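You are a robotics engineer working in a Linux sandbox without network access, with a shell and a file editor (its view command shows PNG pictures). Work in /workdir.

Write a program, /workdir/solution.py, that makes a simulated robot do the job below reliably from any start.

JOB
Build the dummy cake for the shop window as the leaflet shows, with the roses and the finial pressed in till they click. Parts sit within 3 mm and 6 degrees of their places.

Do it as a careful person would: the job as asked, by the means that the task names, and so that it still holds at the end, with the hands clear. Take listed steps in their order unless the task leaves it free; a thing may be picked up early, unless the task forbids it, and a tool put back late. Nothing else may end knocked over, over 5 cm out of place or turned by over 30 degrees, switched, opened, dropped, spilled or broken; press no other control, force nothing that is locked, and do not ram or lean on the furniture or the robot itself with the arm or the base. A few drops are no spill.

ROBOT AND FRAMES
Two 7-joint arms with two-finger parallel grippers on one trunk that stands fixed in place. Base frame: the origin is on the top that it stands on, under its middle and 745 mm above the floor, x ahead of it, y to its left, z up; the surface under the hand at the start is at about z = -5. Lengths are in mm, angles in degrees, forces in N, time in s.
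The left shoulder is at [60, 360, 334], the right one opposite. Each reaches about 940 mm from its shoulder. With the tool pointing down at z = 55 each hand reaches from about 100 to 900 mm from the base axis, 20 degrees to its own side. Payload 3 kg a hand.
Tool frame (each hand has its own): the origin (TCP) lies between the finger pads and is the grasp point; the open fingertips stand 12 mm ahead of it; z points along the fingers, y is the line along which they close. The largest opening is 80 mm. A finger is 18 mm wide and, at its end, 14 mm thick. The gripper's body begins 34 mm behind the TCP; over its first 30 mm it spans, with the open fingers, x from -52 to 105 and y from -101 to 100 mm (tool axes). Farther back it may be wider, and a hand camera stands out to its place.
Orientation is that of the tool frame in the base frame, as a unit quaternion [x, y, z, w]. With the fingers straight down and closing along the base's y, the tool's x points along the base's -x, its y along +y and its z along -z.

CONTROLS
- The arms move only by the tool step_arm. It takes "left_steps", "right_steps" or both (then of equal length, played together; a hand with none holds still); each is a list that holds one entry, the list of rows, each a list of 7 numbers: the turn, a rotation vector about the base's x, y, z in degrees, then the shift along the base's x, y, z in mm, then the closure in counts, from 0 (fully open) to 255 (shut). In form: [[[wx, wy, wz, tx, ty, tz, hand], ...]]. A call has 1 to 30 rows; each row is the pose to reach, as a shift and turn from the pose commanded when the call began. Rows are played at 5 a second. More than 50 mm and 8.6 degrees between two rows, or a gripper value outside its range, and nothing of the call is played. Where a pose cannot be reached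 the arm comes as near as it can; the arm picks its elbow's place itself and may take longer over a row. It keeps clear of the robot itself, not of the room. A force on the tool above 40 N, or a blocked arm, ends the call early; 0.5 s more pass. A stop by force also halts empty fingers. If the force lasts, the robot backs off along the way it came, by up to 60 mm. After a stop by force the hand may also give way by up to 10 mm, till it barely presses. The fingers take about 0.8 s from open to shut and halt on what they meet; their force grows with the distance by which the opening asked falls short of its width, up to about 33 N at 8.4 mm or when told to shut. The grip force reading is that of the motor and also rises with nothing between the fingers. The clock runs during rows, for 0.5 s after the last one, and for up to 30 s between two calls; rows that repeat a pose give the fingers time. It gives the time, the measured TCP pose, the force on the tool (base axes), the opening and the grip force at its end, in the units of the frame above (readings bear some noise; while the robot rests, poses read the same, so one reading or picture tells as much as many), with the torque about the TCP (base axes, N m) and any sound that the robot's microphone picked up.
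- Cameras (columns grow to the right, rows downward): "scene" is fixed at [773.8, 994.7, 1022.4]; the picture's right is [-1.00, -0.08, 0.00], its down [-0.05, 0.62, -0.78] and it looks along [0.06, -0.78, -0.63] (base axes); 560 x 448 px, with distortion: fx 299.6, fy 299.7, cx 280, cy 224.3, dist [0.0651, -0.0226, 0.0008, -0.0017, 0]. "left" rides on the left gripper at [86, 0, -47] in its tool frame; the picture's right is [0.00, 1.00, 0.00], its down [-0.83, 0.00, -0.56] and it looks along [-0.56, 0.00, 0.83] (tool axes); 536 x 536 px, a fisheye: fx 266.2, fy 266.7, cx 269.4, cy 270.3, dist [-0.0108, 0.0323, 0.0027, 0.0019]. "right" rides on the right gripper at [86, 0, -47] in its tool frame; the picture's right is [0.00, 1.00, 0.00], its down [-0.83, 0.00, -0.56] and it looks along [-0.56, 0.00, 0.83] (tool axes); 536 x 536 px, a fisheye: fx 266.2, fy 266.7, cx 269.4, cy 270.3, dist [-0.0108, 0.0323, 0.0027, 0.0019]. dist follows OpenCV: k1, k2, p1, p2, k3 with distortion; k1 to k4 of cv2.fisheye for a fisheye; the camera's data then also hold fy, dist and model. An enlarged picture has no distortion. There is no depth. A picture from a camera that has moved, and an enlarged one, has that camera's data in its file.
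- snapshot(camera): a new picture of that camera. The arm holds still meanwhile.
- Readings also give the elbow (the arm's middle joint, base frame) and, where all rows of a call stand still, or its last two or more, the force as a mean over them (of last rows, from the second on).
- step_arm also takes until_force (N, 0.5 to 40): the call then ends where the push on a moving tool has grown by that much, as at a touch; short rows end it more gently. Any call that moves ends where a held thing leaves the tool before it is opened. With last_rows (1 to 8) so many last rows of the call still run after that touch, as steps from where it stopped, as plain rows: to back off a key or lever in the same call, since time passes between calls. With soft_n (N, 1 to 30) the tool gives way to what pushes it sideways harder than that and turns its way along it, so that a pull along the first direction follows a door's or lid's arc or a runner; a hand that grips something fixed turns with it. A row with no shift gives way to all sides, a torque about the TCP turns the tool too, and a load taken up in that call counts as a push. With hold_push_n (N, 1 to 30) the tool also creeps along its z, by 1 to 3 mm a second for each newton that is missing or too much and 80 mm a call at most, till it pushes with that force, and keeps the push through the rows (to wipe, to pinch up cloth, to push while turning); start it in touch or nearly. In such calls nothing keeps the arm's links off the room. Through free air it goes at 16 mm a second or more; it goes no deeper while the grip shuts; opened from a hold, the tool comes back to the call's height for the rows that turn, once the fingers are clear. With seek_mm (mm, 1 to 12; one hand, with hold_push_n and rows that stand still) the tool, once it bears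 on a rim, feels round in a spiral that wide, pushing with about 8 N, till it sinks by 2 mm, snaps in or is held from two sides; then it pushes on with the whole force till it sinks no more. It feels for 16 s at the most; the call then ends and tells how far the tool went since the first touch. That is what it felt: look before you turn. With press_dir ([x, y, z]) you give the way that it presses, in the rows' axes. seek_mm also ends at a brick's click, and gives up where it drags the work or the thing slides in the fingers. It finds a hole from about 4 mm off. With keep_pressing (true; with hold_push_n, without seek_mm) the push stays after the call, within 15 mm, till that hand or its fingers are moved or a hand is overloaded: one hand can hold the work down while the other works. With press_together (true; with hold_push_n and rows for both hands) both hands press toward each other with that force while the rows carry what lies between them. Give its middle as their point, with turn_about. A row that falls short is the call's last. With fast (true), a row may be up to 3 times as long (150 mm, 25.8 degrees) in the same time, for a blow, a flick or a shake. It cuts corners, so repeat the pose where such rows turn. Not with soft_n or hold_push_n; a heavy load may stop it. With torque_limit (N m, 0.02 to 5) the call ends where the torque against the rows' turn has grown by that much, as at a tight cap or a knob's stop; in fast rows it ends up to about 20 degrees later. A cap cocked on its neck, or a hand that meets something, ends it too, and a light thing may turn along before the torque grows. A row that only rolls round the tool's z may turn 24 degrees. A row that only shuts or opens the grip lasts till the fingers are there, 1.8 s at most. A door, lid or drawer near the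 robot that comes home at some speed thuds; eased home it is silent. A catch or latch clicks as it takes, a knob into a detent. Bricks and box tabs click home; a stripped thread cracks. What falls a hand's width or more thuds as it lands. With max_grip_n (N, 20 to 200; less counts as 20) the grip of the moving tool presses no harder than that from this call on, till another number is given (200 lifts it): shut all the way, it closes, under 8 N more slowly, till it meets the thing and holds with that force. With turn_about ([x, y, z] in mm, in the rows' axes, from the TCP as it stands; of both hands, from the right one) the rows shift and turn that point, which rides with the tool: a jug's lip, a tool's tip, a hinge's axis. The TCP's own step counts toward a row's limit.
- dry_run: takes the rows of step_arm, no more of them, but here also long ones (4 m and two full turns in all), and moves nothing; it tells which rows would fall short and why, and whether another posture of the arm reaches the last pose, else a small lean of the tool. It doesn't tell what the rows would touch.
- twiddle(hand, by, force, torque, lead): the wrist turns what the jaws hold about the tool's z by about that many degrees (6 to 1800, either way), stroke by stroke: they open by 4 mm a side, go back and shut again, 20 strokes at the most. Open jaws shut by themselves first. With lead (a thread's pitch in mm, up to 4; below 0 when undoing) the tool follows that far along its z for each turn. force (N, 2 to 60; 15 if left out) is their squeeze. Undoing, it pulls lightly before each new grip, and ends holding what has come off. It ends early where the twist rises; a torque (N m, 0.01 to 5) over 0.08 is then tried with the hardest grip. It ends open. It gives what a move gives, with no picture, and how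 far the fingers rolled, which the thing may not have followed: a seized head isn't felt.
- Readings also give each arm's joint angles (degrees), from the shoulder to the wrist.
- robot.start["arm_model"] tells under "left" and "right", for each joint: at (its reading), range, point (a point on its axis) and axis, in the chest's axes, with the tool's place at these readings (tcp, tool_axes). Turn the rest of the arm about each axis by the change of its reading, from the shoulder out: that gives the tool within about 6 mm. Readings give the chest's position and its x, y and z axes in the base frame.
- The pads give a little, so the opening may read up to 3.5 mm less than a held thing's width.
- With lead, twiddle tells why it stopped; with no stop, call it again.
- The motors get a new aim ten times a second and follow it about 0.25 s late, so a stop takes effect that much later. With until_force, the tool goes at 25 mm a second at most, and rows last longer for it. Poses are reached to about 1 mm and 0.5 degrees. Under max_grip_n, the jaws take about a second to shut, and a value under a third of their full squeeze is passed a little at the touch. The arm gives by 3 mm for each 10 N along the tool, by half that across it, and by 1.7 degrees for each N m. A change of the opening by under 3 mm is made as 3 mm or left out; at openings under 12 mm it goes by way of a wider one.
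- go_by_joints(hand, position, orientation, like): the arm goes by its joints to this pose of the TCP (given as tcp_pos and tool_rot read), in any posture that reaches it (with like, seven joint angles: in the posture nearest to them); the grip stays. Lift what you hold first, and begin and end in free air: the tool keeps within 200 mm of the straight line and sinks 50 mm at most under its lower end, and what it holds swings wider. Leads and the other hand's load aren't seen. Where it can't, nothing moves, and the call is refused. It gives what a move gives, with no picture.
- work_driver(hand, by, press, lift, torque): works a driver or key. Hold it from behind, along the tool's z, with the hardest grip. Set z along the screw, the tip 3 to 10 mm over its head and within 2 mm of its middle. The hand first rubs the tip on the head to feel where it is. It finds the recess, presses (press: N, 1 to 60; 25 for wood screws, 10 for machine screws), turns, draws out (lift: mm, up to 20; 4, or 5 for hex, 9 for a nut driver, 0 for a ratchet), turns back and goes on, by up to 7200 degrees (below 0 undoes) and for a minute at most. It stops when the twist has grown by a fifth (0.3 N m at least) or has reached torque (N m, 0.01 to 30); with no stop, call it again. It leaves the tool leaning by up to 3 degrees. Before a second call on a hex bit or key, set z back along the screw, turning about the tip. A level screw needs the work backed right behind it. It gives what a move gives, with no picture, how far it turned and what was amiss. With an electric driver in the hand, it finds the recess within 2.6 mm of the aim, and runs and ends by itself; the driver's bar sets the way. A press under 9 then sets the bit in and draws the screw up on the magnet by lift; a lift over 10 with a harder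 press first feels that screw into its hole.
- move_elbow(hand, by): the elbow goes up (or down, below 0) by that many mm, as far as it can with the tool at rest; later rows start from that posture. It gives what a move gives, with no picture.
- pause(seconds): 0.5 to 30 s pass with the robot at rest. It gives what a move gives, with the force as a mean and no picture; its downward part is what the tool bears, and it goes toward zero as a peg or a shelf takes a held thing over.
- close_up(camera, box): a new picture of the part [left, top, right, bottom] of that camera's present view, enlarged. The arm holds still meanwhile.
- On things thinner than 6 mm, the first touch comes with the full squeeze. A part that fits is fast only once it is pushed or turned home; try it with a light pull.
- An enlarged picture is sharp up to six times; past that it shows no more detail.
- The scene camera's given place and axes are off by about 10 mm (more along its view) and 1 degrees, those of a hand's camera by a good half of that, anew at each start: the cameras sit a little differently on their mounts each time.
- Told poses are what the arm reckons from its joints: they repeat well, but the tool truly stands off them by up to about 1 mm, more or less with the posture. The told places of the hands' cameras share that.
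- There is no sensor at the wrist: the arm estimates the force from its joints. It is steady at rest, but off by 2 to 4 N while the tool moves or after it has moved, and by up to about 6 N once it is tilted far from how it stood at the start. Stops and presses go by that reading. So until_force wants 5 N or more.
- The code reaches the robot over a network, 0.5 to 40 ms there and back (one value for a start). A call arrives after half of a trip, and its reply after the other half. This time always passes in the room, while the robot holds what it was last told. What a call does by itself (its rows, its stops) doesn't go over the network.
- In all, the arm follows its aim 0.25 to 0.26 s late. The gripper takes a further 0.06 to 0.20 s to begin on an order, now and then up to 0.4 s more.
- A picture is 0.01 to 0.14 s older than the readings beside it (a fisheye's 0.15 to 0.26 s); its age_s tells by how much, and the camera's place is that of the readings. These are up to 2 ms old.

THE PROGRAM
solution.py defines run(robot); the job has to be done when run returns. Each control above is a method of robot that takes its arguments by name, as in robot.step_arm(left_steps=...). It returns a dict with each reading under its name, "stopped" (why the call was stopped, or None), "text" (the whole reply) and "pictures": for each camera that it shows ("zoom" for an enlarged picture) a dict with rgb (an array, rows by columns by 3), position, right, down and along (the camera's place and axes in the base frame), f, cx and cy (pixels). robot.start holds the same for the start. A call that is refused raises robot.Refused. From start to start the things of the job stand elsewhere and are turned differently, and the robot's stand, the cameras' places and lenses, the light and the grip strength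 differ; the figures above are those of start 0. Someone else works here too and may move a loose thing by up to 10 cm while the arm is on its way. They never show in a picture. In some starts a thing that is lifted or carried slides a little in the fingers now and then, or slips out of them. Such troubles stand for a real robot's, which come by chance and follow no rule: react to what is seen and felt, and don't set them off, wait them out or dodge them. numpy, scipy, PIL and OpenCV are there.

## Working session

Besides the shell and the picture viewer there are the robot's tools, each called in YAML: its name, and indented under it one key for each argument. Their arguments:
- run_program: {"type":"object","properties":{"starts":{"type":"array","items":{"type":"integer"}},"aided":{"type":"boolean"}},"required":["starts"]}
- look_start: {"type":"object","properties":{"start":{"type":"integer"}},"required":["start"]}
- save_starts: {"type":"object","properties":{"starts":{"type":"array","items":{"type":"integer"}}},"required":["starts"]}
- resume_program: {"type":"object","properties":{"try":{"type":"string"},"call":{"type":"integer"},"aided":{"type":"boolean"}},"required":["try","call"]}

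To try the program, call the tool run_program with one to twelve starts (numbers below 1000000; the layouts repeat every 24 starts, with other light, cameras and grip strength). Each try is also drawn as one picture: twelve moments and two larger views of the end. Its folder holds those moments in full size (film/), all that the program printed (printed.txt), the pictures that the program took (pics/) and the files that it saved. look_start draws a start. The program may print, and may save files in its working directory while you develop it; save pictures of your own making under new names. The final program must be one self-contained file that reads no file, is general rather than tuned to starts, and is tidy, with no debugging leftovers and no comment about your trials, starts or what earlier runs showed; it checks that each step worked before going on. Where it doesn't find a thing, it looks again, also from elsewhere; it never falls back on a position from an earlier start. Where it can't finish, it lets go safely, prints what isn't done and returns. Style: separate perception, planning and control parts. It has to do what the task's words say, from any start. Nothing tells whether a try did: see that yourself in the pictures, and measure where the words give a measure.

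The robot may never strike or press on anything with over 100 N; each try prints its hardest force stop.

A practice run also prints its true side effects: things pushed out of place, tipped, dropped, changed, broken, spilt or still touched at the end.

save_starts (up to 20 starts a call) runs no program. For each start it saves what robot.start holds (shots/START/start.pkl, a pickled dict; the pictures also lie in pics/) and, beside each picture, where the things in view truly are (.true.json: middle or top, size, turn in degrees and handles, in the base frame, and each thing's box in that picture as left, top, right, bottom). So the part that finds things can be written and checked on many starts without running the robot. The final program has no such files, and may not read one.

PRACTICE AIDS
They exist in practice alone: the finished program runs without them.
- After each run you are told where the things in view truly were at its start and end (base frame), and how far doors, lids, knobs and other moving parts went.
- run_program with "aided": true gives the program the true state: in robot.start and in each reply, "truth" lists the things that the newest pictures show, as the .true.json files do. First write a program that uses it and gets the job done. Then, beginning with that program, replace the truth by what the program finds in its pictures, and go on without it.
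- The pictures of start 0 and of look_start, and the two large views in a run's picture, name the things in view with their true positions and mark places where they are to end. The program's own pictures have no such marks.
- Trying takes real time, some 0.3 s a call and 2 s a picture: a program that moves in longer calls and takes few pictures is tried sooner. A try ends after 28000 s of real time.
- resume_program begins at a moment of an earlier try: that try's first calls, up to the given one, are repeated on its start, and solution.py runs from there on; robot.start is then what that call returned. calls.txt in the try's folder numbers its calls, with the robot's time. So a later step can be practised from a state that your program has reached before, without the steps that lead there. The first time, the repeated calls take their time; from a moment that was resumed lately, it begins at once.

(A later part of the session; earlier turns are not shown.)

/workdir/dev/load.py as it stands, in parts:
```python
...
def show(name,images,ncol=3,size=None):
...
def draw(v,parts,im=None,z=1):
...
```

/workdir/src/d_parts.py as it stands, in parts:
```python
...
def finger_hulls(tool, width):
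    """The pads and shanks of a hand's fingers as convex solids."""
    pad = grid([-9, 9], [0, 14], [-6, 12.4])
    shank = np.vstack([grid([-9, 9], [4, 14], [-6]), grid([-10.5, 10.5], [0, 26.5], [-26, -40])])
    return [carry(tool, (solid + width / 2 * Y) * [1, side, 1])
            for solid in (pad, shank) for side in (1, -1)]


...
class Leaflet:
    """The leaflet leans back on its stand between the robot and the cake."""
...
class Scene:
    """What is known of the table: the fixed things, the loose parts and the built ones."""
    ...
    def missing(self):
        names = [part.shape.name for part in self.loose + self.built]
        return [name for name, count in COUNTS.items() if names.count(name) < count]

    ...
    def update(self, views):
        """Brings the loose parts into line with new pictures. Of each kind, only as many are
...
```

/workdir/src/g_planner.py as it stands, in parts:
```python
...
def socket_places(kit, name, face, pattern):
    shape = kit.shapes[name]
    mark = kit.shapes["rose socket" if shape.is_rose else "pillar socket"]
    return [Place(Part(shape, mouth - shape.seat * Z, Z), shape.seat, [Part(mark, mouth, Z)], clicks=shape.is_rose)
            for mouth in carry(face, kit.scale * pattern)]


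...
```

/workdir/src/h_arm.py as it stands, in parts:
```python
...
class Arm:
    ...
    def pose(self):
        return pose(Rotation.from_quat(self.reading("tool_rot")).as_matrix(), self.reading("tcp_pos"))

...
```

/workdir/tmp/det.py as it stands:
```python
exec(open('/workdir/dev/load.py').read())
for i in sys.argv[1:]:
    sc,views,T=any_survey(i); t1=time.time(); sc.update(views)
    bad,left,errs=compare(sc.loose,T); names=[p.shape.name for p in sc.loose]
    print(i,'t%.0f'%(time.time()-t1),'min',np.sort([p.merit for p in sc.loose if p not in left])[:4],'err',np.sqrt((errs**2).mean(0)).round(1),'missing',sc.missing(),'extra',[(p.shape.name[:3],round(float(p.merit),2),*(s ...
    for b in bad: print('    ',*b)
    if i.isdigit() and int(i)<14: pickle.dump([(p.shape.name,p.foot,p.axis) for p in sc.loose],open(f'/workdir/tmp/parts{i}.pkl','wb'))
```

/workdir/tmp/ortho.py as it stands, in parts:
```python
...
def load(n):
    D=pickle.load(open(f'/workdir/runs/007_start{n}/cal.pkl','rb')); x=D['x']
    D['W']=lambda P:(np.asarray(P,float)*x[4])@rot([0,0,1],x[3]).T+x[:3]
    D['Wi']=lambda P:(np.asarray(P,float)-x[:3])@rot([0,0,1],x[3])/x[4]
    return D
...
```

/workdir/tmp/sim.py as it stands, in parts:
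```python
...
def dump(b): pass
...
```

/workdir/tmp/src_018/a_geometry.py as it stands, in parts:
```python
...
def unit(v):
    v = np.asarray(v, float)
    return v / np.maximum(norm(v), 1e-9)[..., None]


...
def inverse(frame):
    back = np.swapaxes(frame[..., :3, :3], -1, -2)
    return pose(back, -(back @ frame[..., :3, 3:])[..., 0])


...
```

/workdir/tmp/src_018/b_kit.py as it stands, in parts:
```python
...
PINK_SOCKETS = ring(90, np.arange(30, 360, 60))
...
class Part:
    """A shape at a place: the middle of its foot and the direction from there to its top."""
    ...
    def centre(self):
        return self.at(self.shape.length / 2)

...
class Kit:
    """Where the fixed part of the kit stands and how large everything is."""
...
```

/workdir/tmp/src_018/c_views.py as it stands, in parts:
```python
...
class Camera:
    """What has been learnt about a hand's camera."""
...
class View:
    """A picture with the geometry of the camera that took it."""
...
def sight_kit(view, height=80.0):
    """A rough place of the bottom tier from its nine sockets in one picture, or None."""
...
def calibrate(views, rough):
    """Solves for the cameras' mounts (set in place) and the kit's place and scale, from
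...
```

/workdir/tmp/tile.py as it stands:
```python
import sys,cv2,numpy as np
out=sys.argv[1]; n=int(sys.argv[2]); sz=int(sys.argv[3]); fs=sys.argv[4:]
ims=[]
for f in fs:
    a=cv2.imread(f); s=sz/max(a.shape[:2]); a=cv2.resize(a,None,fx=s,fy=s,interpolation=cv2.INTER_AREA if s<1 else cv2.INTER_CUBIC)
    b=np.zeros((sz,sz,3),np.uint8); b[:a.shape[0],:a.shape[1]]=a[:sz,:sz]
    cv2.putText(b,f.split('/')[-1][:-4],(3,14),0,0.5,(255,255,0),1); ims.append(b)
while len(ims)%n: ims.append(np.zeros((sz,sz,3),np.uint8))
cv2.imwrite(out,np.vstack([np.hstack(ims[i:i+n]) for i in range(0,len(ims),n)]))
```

```bash
cd /workdir; cat tmp/end019.py; cat tmp/detall.sh; cat dev/load.py | head -60
```

```text
import numpy as np, cv2, glob, json
E={24:[(581,33,172),(581,33,268),(526,31,105),(606,84,105),(547,31,206),(596,63,206),(611,-12,105),(599,5,206),(586,-55,88),(500,75,88),(656,84,88),(505,-15,88),(576,125,88),(661,-6,88),(635,36,189),(551,79,189)],
25:[(518,-79,164),(519,-78,254),(487,-80,196),(466,-80,101),(545,-122,101),(534,-106,196),(542,-33,101),(533,-51,196),(521,-164,85),(590,-33,85),(593,-118,85),(515,7,85),(445,-124,85),(442,-38,85),(493,-124,180),(569,-78,180)],
31:[(598,-99,167),(597,-99,263),(565,-99,201),(543,-98,100),(626,-146,100),(625,-50,100),(615,-128,201),(615,-70,201),(597,-8,83),(520,-143,83),(676,-142,83),(598,-188,83),(519,-53,83),(676,-52,83),(571,-52,184),(653,-99,184)],
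37:[(512,-26,170),(511,-24,263),(459,-21,105),(525,-55,203),(535,-75,105),(531,1,203),(544,17,105),(480,-22,203),(433,-63,89),(521,61,89),(592,10,89),(441,25,89),(583,-78,89),(504,-114,89),(565,-31,187),(481,-69,187)],
38:[(569,-115,172),(568,-115,266),(590,-165,107),(582,-145,205),(515,-110,107),(601,-73,107),(537,-111,205),(588,-88,205),(639,-169,90),(649,-81,90),(558,-204,90),(497,-64,90),(487,-151,90),(578,-28,90),(537,-158,189),(622,-121,189)],
39:[(584,-66,175),(584,-67,271),(551,-66,209),(601,-95,209),(600,-37,209),(529,-66,108),(612,-113,108),(610,-16,108),(663,-109,91),(506,-112,91),(504,-21,91),(585,-155,91),(581,26,91),(661,-18,91),(555,-19,192),(638,-64,192)],
40:[(550,-30,172),(551,-29,265),(574,-77,107),(568,-2,205),(578,15,107),(496,-27,107),(566,-58,205),(518,-28,205),(623,-77,90),(471,-70,90),(545,-117,90),(627,11,90),(475,18,90),(553,58,90),(522,-74,189),(526,17,189)],
41:[(584,-82,169),(583,-81,262),(601,-54,202),(552,-81,202),(610,-129,104),(531,-80,104),(599,-110,202),(612,-36,104),(582,-169,88),(659,-127,88),(509,-36,88),(507,-124,88),(586,6,88),(661,-40,88),(637,-83,186),(557,-127,186)],
42:[(560,-93,161),(560,-93,253),(576,-66,194),(588,-48,96),(528,-93,194),(584,-139,96),(575,-122,194),(506,-91,96),(556,-179,80),(562,-6,80),(486,-46,80),(482,-133,80),(633,-138,80),(636,-52,80),(535,-47,177),(612,-95,177)],
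43:[(599,-174,177),(599,-175,274),(613,-206,211),(565,-171,211),(632,-128,109),(544,-168,109),(619,-147,211),(622,-225,109),(590,-265,92),(674,-227,92),(525,-120,92),(516,-211,92),(609,-82,92),(683,-136,92),(654,-180,194),(567,-219,194)]}
ims=[]
for s,P in E.items():
    P=np.array(P,float); c=P[8:14].mean(0); z=(P[:,0]-c[0])+1j*(P[:,1]-c[1]); sc=abs(z[8:14]).mean()/90
    yaw=np.angle(-((z[8:14]/abs(z[8:14]))**6).mean())/6; z*=np.exp(-1j*yaw); h=(P[:,2]-c[2])
    R=lambda r,a:sc*r*np.exp(1j*np.radians(a)); errs=[]
    for i in range(16):
        pat,hz=(([0],84.3) if i==0 else ([0],179.6) if i==1 else (R(54.8,[180,60,-60]),17) if i<8 and h[i]<60 else (R(33.15,[180,60,-60]),118.1) if i<8 else (R(90,np.arange(30,360,60)),0) if i<14 else (R(54.15,[0,120,-120]),101.2))
        errs.append(np.hypot(abs(z[i]-np.array(pat)).min(),h[i]-sc*hz))
    print(s,'scale %.3f'%sc,'mid %.1f top %.1f pillars %.1f pink %.1f yellow %.1f'%(errs[0],errs[1],max(errs[2:8]),max(errs[8:14]),max(errs[14:])))
    best=None
    for f in sorted(glob.glob(f'/workdir/runs/019_start{s}/pics/*_zoom.json'))[-32:]:
        j=json.load(open(f)); a=cv2.imread(f[:-4]+'png')
        pts=np.array([[c[0]+w.real,c[1]+w.imag,P[14,2]+dz] for w in R(54.15,[0,120,-120])*np.exp(1j*yaw) for dz in(-5,15)])-j['position']
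        q=pts@np.array([j['right'],j['down'],j['along']]).T; px=q[:,:2]/q[:,2:]*j['f']+[j['cx'],j['cy']]
        if (q[:,2]>0).all() and (px>0).all() and (px<a.shape[1::-1]).all() and q[:,2].max()<600 and np.ptp(px[:,0])>200: best=a
    if best is None: best=np.zeros((300,300,3),np.uint8)
    b=cv2.resize(best,(300,300),interpolation=cv2.INTER_AREA); cv2.putText(b,str(s),(3,18),0,0.7,(255,255,0),2); ims.append(b)
for s,(x,y) in (37,(400,135)),(41,(340,130)):
    a=cv2.imread(sorted(glob.glob(f'/workdir/runs/019_start{s}/film/*'))[-1]); b=cv2.resize(a[y:y+100,x:x+100],(300,300),interpolation=cv2.INTER_CUBIC); cv2.putText(b,f'{s} end',(3,18),0,0.7,(255,255,0),2); ims.append(b)
cv2.imwrite('/workdir/tmp/a.png',np.vstack([np.hstack(ims[i:i+4]) for i in range(0,12,4)]))
export OMP_NUM_THREADS=1 OPENBLAS_NUM_THREADS=1; (python3 tmp/det.py 0 1 2 3 4 5 6 7 8 9 10 11 > tmp/o1.txt 2>&1 & python3 tmp/det.py 12 13 14 15 16 17 18 19 20 21 22 23 > tmp/o2.txt 2>&1; wait); cat tmp/o1.txt tmp/o2.txt | sed "s/\.0,/,/g; s/'//g"
# dev: load a traced run
import pickle, glob, sys, time, os
exec(''.join(open(f).read() for f in sorted(glob.glob('/workdir/src/[a-g]_*.py'))))
np.set_printoptions(precision=2,suppress=True,linewidth=200)
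def records(run):
    f=open(f'/workdir/runs/{run}/pics.pkl','rb'); start=pickle.load(f); out=[]
    while True:
        try: r=pickle.load(f)
        except Exception: break
        r['pic']['rgb']=cv2.imdecode(r['pic']['rgb'],-1); out.append(r)
    return start,out
def show(name,images,ncol=3,size=None):
    ims=[np.ascontiguousarray(i) for i in images]
    ims=[np.dstack([i]*3) if i.ndim==2 else i for i in ims]
    ims=[(np.clip(i,0,1)*255).astype(np.uint8) if i.dtype!=np.uint8 else i for i in ims]
    if size: ims=[cv2.resize(i,(size,int(round(size*i.shape[0]/i.shape[1]))),interpolation=cv2.INTER_AREA if size<i.shape[1] else cv2.INTER_LINEAR) for i in ims]
    h=max(i.shape[0] for i in ims); w=max(i.shape[1] for i in ims)
    out=np.zeros((h*((len(ims)+ncol-1)//ncol),w*ncol,3),np.uint8)
    for k,i in enumerate(ims): out[k//ncol*h:k//ncol*h+i.shape[0],k%ncol*w:k%ncol*w+i.shape[1]]=i
    cv2.imwrite(f'/workdir/tmp/{name}.png',out[...,::-1])
SURVEYS={i:f'{10 if i<3 else 11:03d}_start{i}' for i in range(14)}
def survey(i):
    run=SURVEYS.get(i,i); s,R=records(run); cams={'left':Camera(),'right':Camera()}
    V=[]
    for r in R:
        v=View(r['pic'],cams[r['hand']]); v.hand=r['hand']; v.n=r['n']; v.state=r['state']; v.who=r['who']; V.append(v)
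    out={}
    for h in cams:
        L=[v for v in V if v.hand==h][-16:]
        out[h]=dict(wide=[L[0],L[6]],cal=[L[1],L[7]]+L[12:],tiles=L[2:6]+L[8:12])
    f=f'/workdir/runs/{run}/kit.pkl'
    if not os.path.exists(f):
        kit=calibrate(out['right']['cal']+out['left']['cal'],sight_kit(V[2]))
        pickle.dump((kit.centre,kit.yaw,kit.scale,{h:(c.mount,c.white) for h,c in cams.items()}),open(f,'wb'))
    c,y,sc,m=pickle.load(open(f,'rb'))
    for h in cams: cams[h].mount,cams[h].white=m[h]
    return Kit(c,y,sc),out,R[4]['truth']
def ortho(v,kit,z,xr=(-300,260),yr=(-640,640),res=1.):
    g=grid(np.arange(*xr,res),np.arange(*yr,res),[z]).reshape(len(np.arange(*xr,res)),-1,3)
    px=v.project(kit.at(g)); im=sample(v.rgb,px); im[~v.inside(px)]=0; return im
def tool_of(st,h): return pose(Rotation.from_quat(st[h+'_tool_rot']).as_matrix(),st[h+'_tcp_pos'])
def draw(v,parts,im=None,z=1):
    im=cv2.resize(v.rgb,None,fx=z,fy=z) if im is None else im
    for p in parts:
        if not v.shows(p.centre,-60): continue
        for group in set(p.shape.colours):
            m=np.zeros(im.shape[:2],np.uint8)
            for h,c in zip(p.hulls(),p.shape.colours):
                if c==group: cv2.fillConvexPoly(m,cv2.convexHull(np.clip((v.project(h)+.5)*z-.5,-9999,9999).round().astype(np.int32)),1)
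            cv2.drawContours(im,cv2.findContours(m,cv2.RETR_LIST,1)[0],-1,[(0,0,255),(0,255,0),(255,0,255),(255,255,0),(0,255,255),(0,0,255),(255,0,0)][group],1)
    return im
NAMES={'middle cake tier':'middle tier','top cake tier':'top tier','cake pillar':'pillar','pink sugar rose':'pink rose','yellow sugar rose':'yellow rose'}
def compare(parts,T):
    left=list(parts); bad=[]; errs=[]
    for t in T:
        c=[p for p in left if p.shape.name==NAMES[t['name']]]
        p=min(c,key=lambda p:norm(p.centre-t['centre']),default=None)
        if p is None or norm(p.centre-t['centre'])>20: bad.append(('MISS',t['name'],t['centre'],t['tilt'])); continue
        left.remove(p); e=p.centre-t['centre']; dt=angle_between(p.axis,Z)-t['tilt']; errs.append(np.r_[e,dt])
        if norm(e)>3.5 or abs(dt)>10: bad.append((p.shape.name,t['centre'],e.round(1).tolist(),t['tilt'],round(float(dt)),round(float(p.merit),2)))
```

```bash
cd /workdir; sed -n '/^class View/,/def project/p' src/c_views.py; cat runs/021_start51/pics/001_left.json; echo; cat tmp/det.py; cat >> dev/load.py <<'E'
def png_views(run):
    """views of a run without trace, from its pics folder (hand unknown for zooms -> caller sets camera)"""
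    import json
    out=[]
    for f in sorted(glob.glob(f'/workdir/runs/{run}/pics/*.png'),key=lambda f:int(os.path.basename(f).split('_')[0])):
        if os.path.basename(f).startswith('000'): continue
        out.append((int(os.path.basename(f).split('_')[0]),f))
    return out
LENS=pose(np.column_stack([[0,1,0],unit(np.array([-.827,0,-.562])),unit(np.array([-.562,0,.827]))]),[86,0,-47])
def png_view(f,camera,width=80):
    import json
    j=json.load(open(f[:-3]+'json')); j['rgb']=np.ascontiguousarray(cv2.imread(f)[...,::-1])
    v=View(j,camera); v.tool=v.told@inverse(LENS)
    if 'zoom' in f: v.blinds=finger_hulls(v.tool,width)
    v.n=int(os.path.basename(f).split('_')[0]); return v
def png_survey(run):
    F=[f for n,f in png_views(run)]; cams={'left':Camera(),'right':Camera()}; out={}
    for h,k in ('right',3),('left',19):
        L=[png_view(f,cams[h]) for f in F[k:k+16]]
        out[h]=dict(wide=[L[0],L[6]],cal=[L[1],L[7]]+L[12:],tiles=L[2:6]+L[8:12])
    f=f'/workdir/runs/{run}/kit.pkl'
    if not os.path.exists(f):
        kit=calibrate(out['right']['cal']+out['left']['cal'],sight_kit(png_view(F[2],cams['right'])))
        pickle.dump((kit.centre,kit.yaw,kit.scale,{h:(c.mount,c.white) for h,c in cams.items()}),open(f,'wb'))
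    c,y,sc,m=pickle.load(open(f,'rb'))
    for h in cams: cams[h].mount,cams[h].white=m[h]
    return Kit(c,y,sc),out,cams
E
cat > tmp/s51.py <<'E'
exec(open('/workdir/dev/load.py').read())
kit,out,cams=png_survey('021_start51')
S=Scene(kit,Leaflet(out['right']['wide']+out['left']['wide'],kit))
old=Scene.surest
def surest(self,fits,least,leave_out=None):
    r=old(self,fits,least,leave_out)
    print('  ',[(f.shape.name[:3],f.centre.round().astype(int).tolist(),round(float(f.merit),2)) for f in sorted(fits,key=lambda f:-f.merit)[:3]], r and r.shape.name); return r
Scene.surest=surest
S.update(out['right']['tiles']+out['left']['tiles'])
for p in S.loose: print(p.shape.name,p.centre.round(),p.axis,round(p.merit,2))
print(S.missing())
show('a',[draw(v,S.loose) for v in out['left']['tiles'][2:4]+out['left']['tiles'][6:8]],2,600)
E
python3 tmp/s51.py
```

```text
class View:
    """A picture with the geometry of the camera that took it."""

    def __init__(self, picture, camera, blinds=()):
        self.rgb, self.camera, self.told = picture["rgb"], camera, told_frame(picture)
        self.focal = np.array([picture["f"], picture.get("fy", picture["f"])], float)
        self.middle = np.array([picture["cx"], picture["cy"]], float)
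        self.fisheye = np.array(picture["dist"]) if picture.get("model") == "fisheye" else None
        self.size = np.array(self.rgb.shape[1::-1])
        self.blinds = blinds        # convex solids in front of the scene, as corner points
        self.evidence = None

    @property
    def frame(self):
        return self.told @ self.camera.mount

    @property
    def position(self):
        return self.frame[:3, 3]

    def project(self, points, frame=None):
{"position": [384.0, 270.4, 333.9], "right": [0.0002, 1.0, 0.0006], "down": [0.8273, -0.0005, 0.5618], "along": [0.5618, 0.0004, -0.8273], "f": 266.2, "cx": 269.4, "cy": 270.3, "fy": 266.7, "dist": [-0.0108, 0.0323, 0.0027, 0.0019], "model": "fisheye", "age_s": 0.186}
exec(open('/workdir/dev/load.py').read())
for i in sys.argv[1:]:
    sc,views,T=any_survey(i); t1=time.time(); sc.update(views)
    bad,left,errs=compare(sc.loose,T); names=[p.shape.name for p in sc.loose]
    print(i,'t%.0f'%(time.time()-t1),'min',np.sort([p.merit for p in sc.loose if p not in left])[:4],'err',np.sqrt((errs**2).mean(0)).round(1),'missing',sc.missing(),'extra',[(p.shape.name[:3],round(float(p.merit),2),*(sc.kit.local(p.centre).round().tolist() if names.count(p.shape.name)>COUNTS[p.shape.name] else [])) for p in left],flush=True)
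    for b in bad: print('    ',*b)
    if i.isdigit() and int(i)<14: pickle.dump([(p.shape.name,p.foot,p.axis) for p in sc.loose],open(f'/workdir/tmp/parts{i}.pkl','wb'))
   [('mid', [542, -354, 46], 1.22), ('top', [554, -379, 46], 0.53)] middle tier
   [('top', [732, -443, 37], 1.22), ('mid', [745, -422, 14], 0.31)] top tier
   [('pin', [688, 27, 18], 1.11)] pink rose
   [('pin', [646, 303, 6], 1.35)] pink rose
   [('pin', [702, 269, 19], 1.33)] pink rose
   [('pin', [438, 325, 6], 1.34)] pink rose
   [('pin', [411, -6, 6], 1.26)] pink rose
   [('pin', [422, 225, 12], 1.25)] pink rose
   [('fin', [676, -266, 21], 1.33), ('yel', [688, -247, 24], 0.85), ('pil', [679, -259, 21], 0.77)] finial
   [('yel', [658, 248, 26], 1.31), ('pil', [652, 253, 52], 0.56), ('pil', [649, 256, 53], 0.56)] yellow rose
   [('yel', [728, 143, 14], 1.09), ('pil', [718, 149, 39], 0.74), ('pil', [717, 137, 37], 0.63)] yellow rose
   [('yel', [799, 132, 3], 1.24), ('pil', [787, 136, 25], 0.75), ('pil', [787, 134, 24], 0.74)] yellow rose
   [('pil', [746, -2, 10], 1.18), ('pil', [739, -2, 12], 1.07), ('yel', [766, -3, 3], 0.86)] pillar
   [('pil', [699, 83, 17], 1.31), ('yel', [696, 96, 25], 0.83)] pillar
   [('pil', [576, 294, 29], 1.18), ('yel', [576, 296, 11], 0.84), ('pil', [576, 293, 36], 0.81)] pillar
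   [('pil', [501, 156, 44], 1.12), ('yel', [501, 156, 25], 1.08), ('pil', [501, 156, 52], 0.74)] pillar
   [('pil', [391, 118, 5], 1.1), ('pil', [398, 118, 5], 0.93), ('yel', [371, 118, 6], 0.91)] pillar
   [('pil', [499, 107, 44], 1.16), ('yel', [499, 108, 24], 1.16), ('pil', [499, 107, 51], 0.77)] pillar
   [('yel', [753, -1, 3], 0.37)] None
   [('pil', [377, -21, 3], 0.46), ('yel', [368, -23, 5], 0.41), ('pil', [386, -26, 4], 0.26)] None
   [] None
   [('pil', [371, -17, 3], 0.56), ('pil', [364, -13, 3], 0.53), ('yel', [366, -22, 8], 0.44)] None
   [('yel', [420, 226, 5], 0.21), ('yel', [423, 225, 9], 0.18)] None
   [] None
   [] None
   [('yel', [415, -4, 11], 0.47), ('pil', [389, -24, 12], 0.36), ('pil', [382, -22, 9], 0.33)] None
   [] None
   [] None
   [] None
   [('pil', [391, 118, 5], 1.1), ('yel', [371, 118, 6], 0.91)] pillar
   [('yel', [723, 138, 17], 1.31), ('pil', [718, 134, 36], 0.55), ('pil', [720, 135, 29], 0.5)] yellow rose
   [] None
   [] None
   [] None
   [] None
   [] None
   [] None
   [] None
   [('pin', [641, -154, 88], 0.28)] None
   [] None
   [] None
   [] None
   [('fin', [628, -172, 100], 0.29), ('pil', [613, -167, 90], 0.24), ('pil', [608, -176, 96], 0.2)] None
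   [('fin', [623, -32, 92], 0.35), ('fin', [621, -26, 94], 0.34), ('pil', [619, -44, 95], 0.24)] None
   [('fin', [634, -72, 101], 0.29), ('pil', [612, -56, 105], 0.24), ('pil', [611, -50, 106], 0.18)] None
   [('fin', [492, -123, 94], 0.38), ('fin', [496, -114, 98], 0.3), ('pil', [496, -119, 94], 0.29)] None
   [('fin', [493, -118, 101], 0.4), ('pil', [502, -118, 95], 0.27), ('pil', [495, -121, 91], 0.23)] None
   [('yel', [596, -151, 95], 0.22), ('pil', [616, -150, 92], 0.21), ('pil', [606, -152, 91], 0.18)] None
pink rose [646. 303.   6.] [0.31 0.95 0.02] 1.35
pink rose [438. 325.   6.] [-0.07 -1.    0.03] 1.34
finial [ 676. -266.   21.] [-0.54 -0.84 -0.01] 1.33
pink rose [702. 269.  19.] [0.76 0.65 0.  ] 1.33
yellow rose [658. 248.  26.] [-0.  0.  1.] 1.31
pillar [699.  83.  17.] [-0.1   0.99  0.01] 1.31
yellow rose [723. 138.  17.] [0.16 0.85 0.5 ] 1.31
pink rose [411.  -6.   6.] [ 0.87 -0.01  0.49] 1.26
pink rose [422. 225.  12.] [-0.03  0.03 -1.  ] 1.25
yellow rose [799. 132.   3.] [-0.67 -0.54  0.51] 1.24
middle tier [ 542. -354.   46.] [-0.  0.  1.] 1.22
top tier [ 732. -443.   37.] [ 0.2  -0.    0.98] 1.22
pillar [576. 294.  29.] [ 0.01 -0.05  1.  ] 1.18
pillar [746.  -2.  10.] [-0.95  0.03  0.3 ] 1.18
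pillar [499. 107.  44.] [ 0.   -0.01  1.  ] 1.16
pillar [501. 156.  44.] [ 0. -0.  1.] 1.12
pink rose [688.  27.  18.] [0.63 0.53 0.56] 1.11
pillar [391. 118.   5.] [ 1.    0.02 -0.  ] 1.1
[]
```

View /workdir/tmp/a.png

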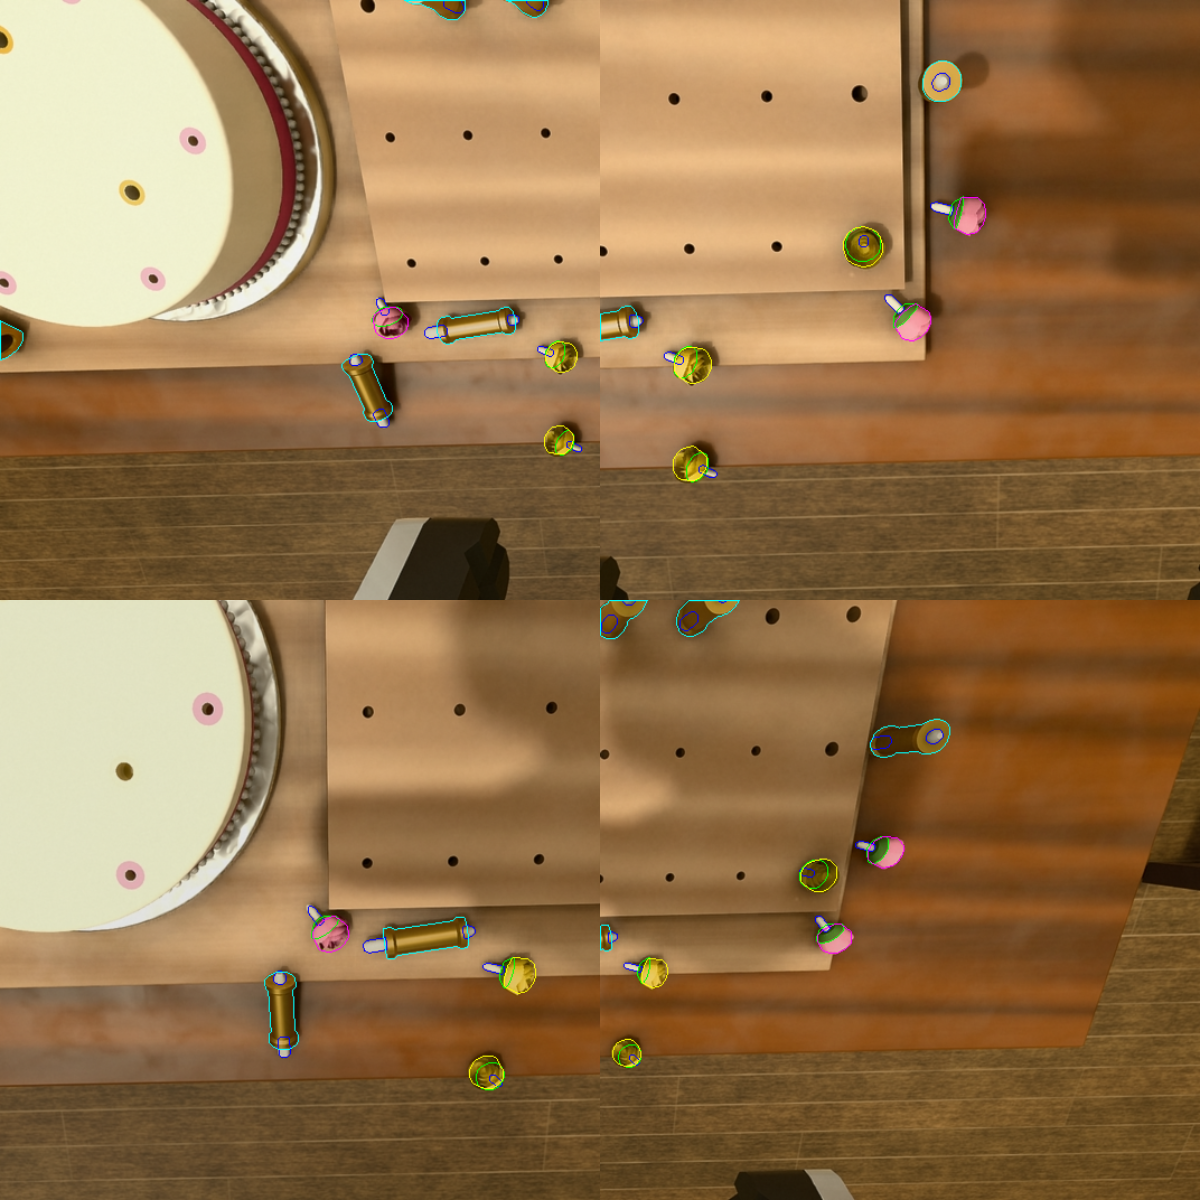

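```bash
cd /workdir; cat > tmp/s51.py <<'E'
exec(open('/workdir/dev/load.py').read())
kit,out,cams=png_survey('021_start51')
S=Scene(kit,Leaflet(out['right']['wide']+out['left']['wide'],kit))
if not os.path.exists('tmp/s51.pkl'):
    S.update(out['right']['tiles']+out['left']['tiles'])
    pickle.dump([(p.shape.name,p.foot,p.axis,p.merit) for p in S.loose],open('tmp/s51.pkl','wb'))
S.loose=[Part(kit.shapes[n],*r) for n,*r in pickle.load(open('tmp/s51.pkl','rb'))]
S.loose=[p for p in S.loose if not(p.shape.name=='pink rose' and (p.centre[0]>430))]
S.built=[pl.part for pl in socket_places(kit,'pink rose',kit.frame,PINK_SOCKETS)[:3]]
old=Scene.surest
def surest(self,fits,least,leave_out=None):
    r=old(self,fits,least,leave_out)
    if r: print('  ',[(f.shape.name[:3],f.centre.round().astype(int).tolist(),round(float(f.merit),2)) for f in sorted(fits,key=lambda f:-f.merit)[:3]], r and r.shape.name,least)
    return r
Scene.surest=surest
V=[png_view(f'runs/021_start51/pics/{n}_zoom.png',cams['left']) for n in (198,200)]
S.update(V)
for p in S.loose: print(p.shape.name,p.centre.round(),p.axis,round(p.merit,2))
print(S.missing())
show('a',[draw(v,S.loose) for v in V],2,600)
E
python3 tmp/s51.py
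```

```text
   [('yel', [659, 248, 27], 1.14), ('yel', [659, 248, 27], 1.13), ('yel', [658, 248, 26], 1.05)] yellow rose 0.65
   [('pin', [410, -8, 4], 1.24)] pink rose 1.2
   [('pin', [410, -8, 4], 1.24)] pink rose 1.2
   [('pin', [410, -8, 4], 1.24)] pink rose 0.65
   [('pin', [423, 225, 12], 1.31)] pink rose 1.2
   [('pin', [423, 225, 12], 1.31)] pink rose 1.2
   [('pin', [423, 225, 12], 1.31)] pink rose 0.65
   [('pil', [577, 292, 29], 1.08), ('pil', [577, 292, 29], 1.07), ('pil', [577, 292, 29], 1.07)] pillar 0.65
   [('pil', [500, 107, 43], 1.17), ('pil', [500, 107, 43], 1.17), ('pil', [500, 107, 43], 1.17)] pillar 0.65
   [('pil', [501, 156, 44], 1.16), ('pil', [501, 156, 44], 1.16), ('pil', [501, 156, 44], 1.16)] pillar 0.65
   [('pil', [391, 118, 4], 1.24)] pillar 1.2
   [('pil', [391, 118, 4], 1.24)] pillar 1.2
   [('pil', [391, 118, 4], 1.24)] pillar 0.65
   [('pin', [512, 228, 35], 1.29)] pink rose 0.8
   [('pil', [577, 292, 29], 1.08), ('yel', [577, 292, 11], 0.89), ('pil', [577, 292, 37], 0.68)] pillar 0.8
   [('yel', [419, 11, 10], 1.26), ('yel', [418, 5, 11], 0.87), ('pil', [417, 20, 23], 0.86)] yellow rose 0.8
   [('pil', [577, 292, 29], 1.08), ('pil', [577, 292, 37], 0.69), ('yel', [578, 287, 16], 0.56)] pillar 0.8
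finial [ 676. -266.   21.] [-0.54 -0.84 -0.01] 1.33
pillar [699.  83.  17.] [-0.1   0.99  0.01] 1.31
yellow rose [723. 138.  17.] [0.16 0.85 0.5 ] 1.31
pink rose [423. 225.  12.] [-0.02  0.01 -1.  ] 1.31
pink rose [512. 228.  35.] [-0.5   0.86 -0.02] 1.29
yellow rose [419.  11.  10.] [-0.09  0.46  0.88] 1.26
yellow rose [799. 132.   3.] [-0.67 -0.54  0.51] 1.24
pillar [391. 118.   4.] [1.   0.04 0.01] 1.24
pink rose [410.  -8.   4.] [0.89 0.07 0.45] 1.24
middle tier [ 542. -354.   46.] [-0.  0.  1.] 1.22
top tier [ 732. -443.   37.] [ 0.2  -0.    0.98] 1.22
pillar [746.  -2.  10.] [-0.95  0.03  0.3 ] 1.18
pillar [500. 107.  43.] [ 0.01 -0.01  1.  ] 1.17
pillar [501. 156.  44.] [ 0.01 -0.    1.  ] 1.16
pillar [577. 292.  29.] [-0.  0.  1.] 1.08
[]
```

View /workdir/tmp/a.png

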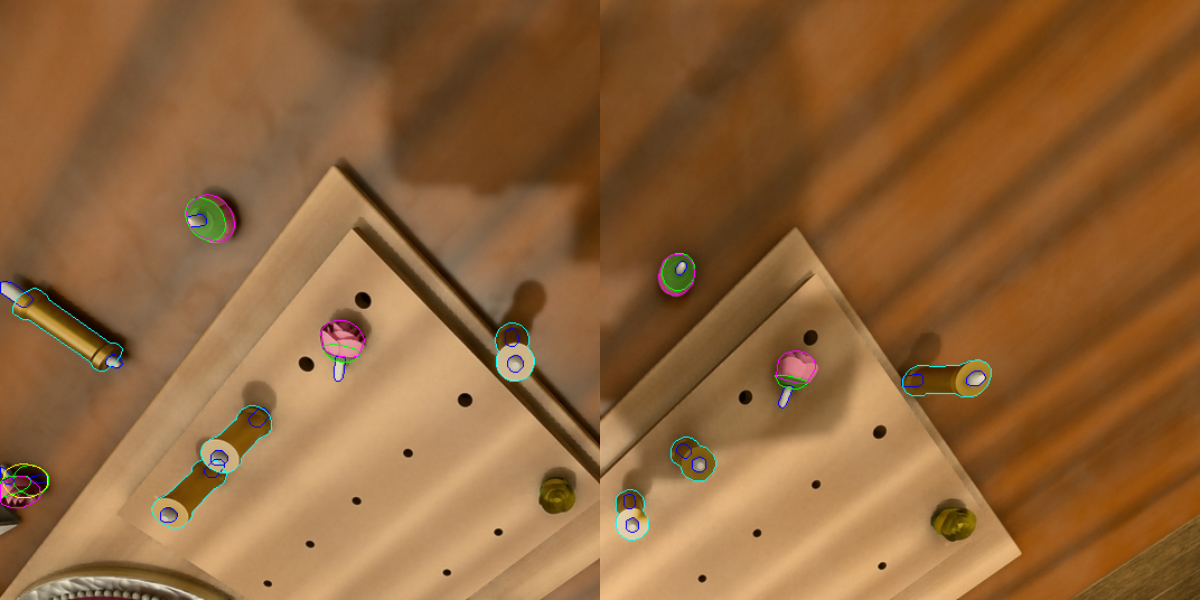

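```bash
cd /workdir; cat > tmp/odd.py <<'E'
import sys,glob,os
for run in sys.argv[1:]:
    C=[l.split() for l in open(f'runs/{run}/calls.txt')]
    pics=sorted([f for f in glob.glob(f'runs/{run}/pics/*.png') if not os.path.basename(f).startswith('000')],key=lambda f:int(os.path.basename(f).split('_')[0]))
    idx=[i for i,c in enumerate(C) if c[3] in('snapshot','close_up')]
    for k,(a,b) in enumerate(zip(idx,idx[1:])):
        d=[round(float(C[i][1])-float(C[i-1][1]),1) for i in range(a+1,b) if C[i][3]=='step_arm']
        if k<35 or len(d)<4: continue
        ok=abs(d[-1]-2.5)<.25 and 3.1<d[-3]<3.7
        put=any(x<.95 for x in d[:3])
        if not ok and not put and any(abs(x-1.3)<.15 and 1.5<y<3.7 for x,y in zip(d[1:4],d[2:5])) and d[0]<3: print(run,os.path.basename(pics[k]),os.path.basename(pics[k+1]),'call',a+1,d)
E
python3 tmp/odd.py 021_start46 021_start52 021_start57 019_start40
```

```text
021_start46 105_zoom.png 114_zoom.png call 89 [1.6, 1.3, 3.1, 2.4, 1.7, 1.5]
021_start46 560_zoom.png 568_zoom.png call 511 [1.5, 1.7, 2.3, 1.3, 2.6, 1.7, 1.4]
021_start46 711_zoom.png 718_zoom.png call 658 [1.6, 1.7, 2.3, 1.2, 2.5, 1.8]
021_start52 436_zoom.png 444_zoom.png call 392 [1.6, 1.4, 3.6, 2.6, 1.9, 1.3]
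021_start52 449_zoom.png 458_zoom.png call 405 [1.6, 1.3, 3.3, 2.6, 2.0, 1.5]
021_start57 225_zoom.png 234_zoom.png call 196 [1.2, 1.7, 2.4, 1.3, 2.5, 2.8, 1.3]
021_start57 724_zoom.png 733_zoom.png call 670 [1.6, 1.3, 3.3, 1.3, 1.4, 2.2, 1.8]
021_start57 823_zoom.png 830_zoom.png call 766 [1.9, 1.7, 2.3, 1.2, 2.5, 1.8]
021_start57 902_zoom.png 910_zoom.png call 843 [2.5, 1.7, 2.3, 1.3, 2.5, 1.8, 1.3]
019_start40 121_zoom.png 130_zoom.png call 103 [1.7, 1.7, 2.6, 1.3, 2.5, 2.4, 1.1]
019_start40 214_zoom.png 224_zoom.png call 185 [1.2, 1.7, 2.6, 1.3, 2.5, 2.4, 1.1]
019_start40 536_zoom.png 544_zoom.png call 488 [2.4, 2.4, 2.3, 1.3, 2.5, 2.4, 1.3]
019_start40 755_zoom.png 763_zoom.png call 700 [1.6, 1.3, 3.3, 1.3, 2.5, 1.6, 1.7]
```

```bash
cd /workdir; R=runs/021_start; python3 tmp/tile.py tmp/a.png 4 360 ${R}46/pics/105_zoom.png ${R}46/pics/114_zoom.png ${R}52/pics/436_zoom.png ${R}52/pics/444_zoom.png ${R}52/pics/449_zoom.png ${R}52/pics/458_zoom.png ${R}57/pics/724_zoom.png ${R}57/pics/733_zoom.png runs/019_start40/pics/755_zoom.png runs/019_start40/pics/763_zoom.png $(ls ${R}52/pics/46[0-9]_zoom.png | head -2)
```

```text
(no output)
```

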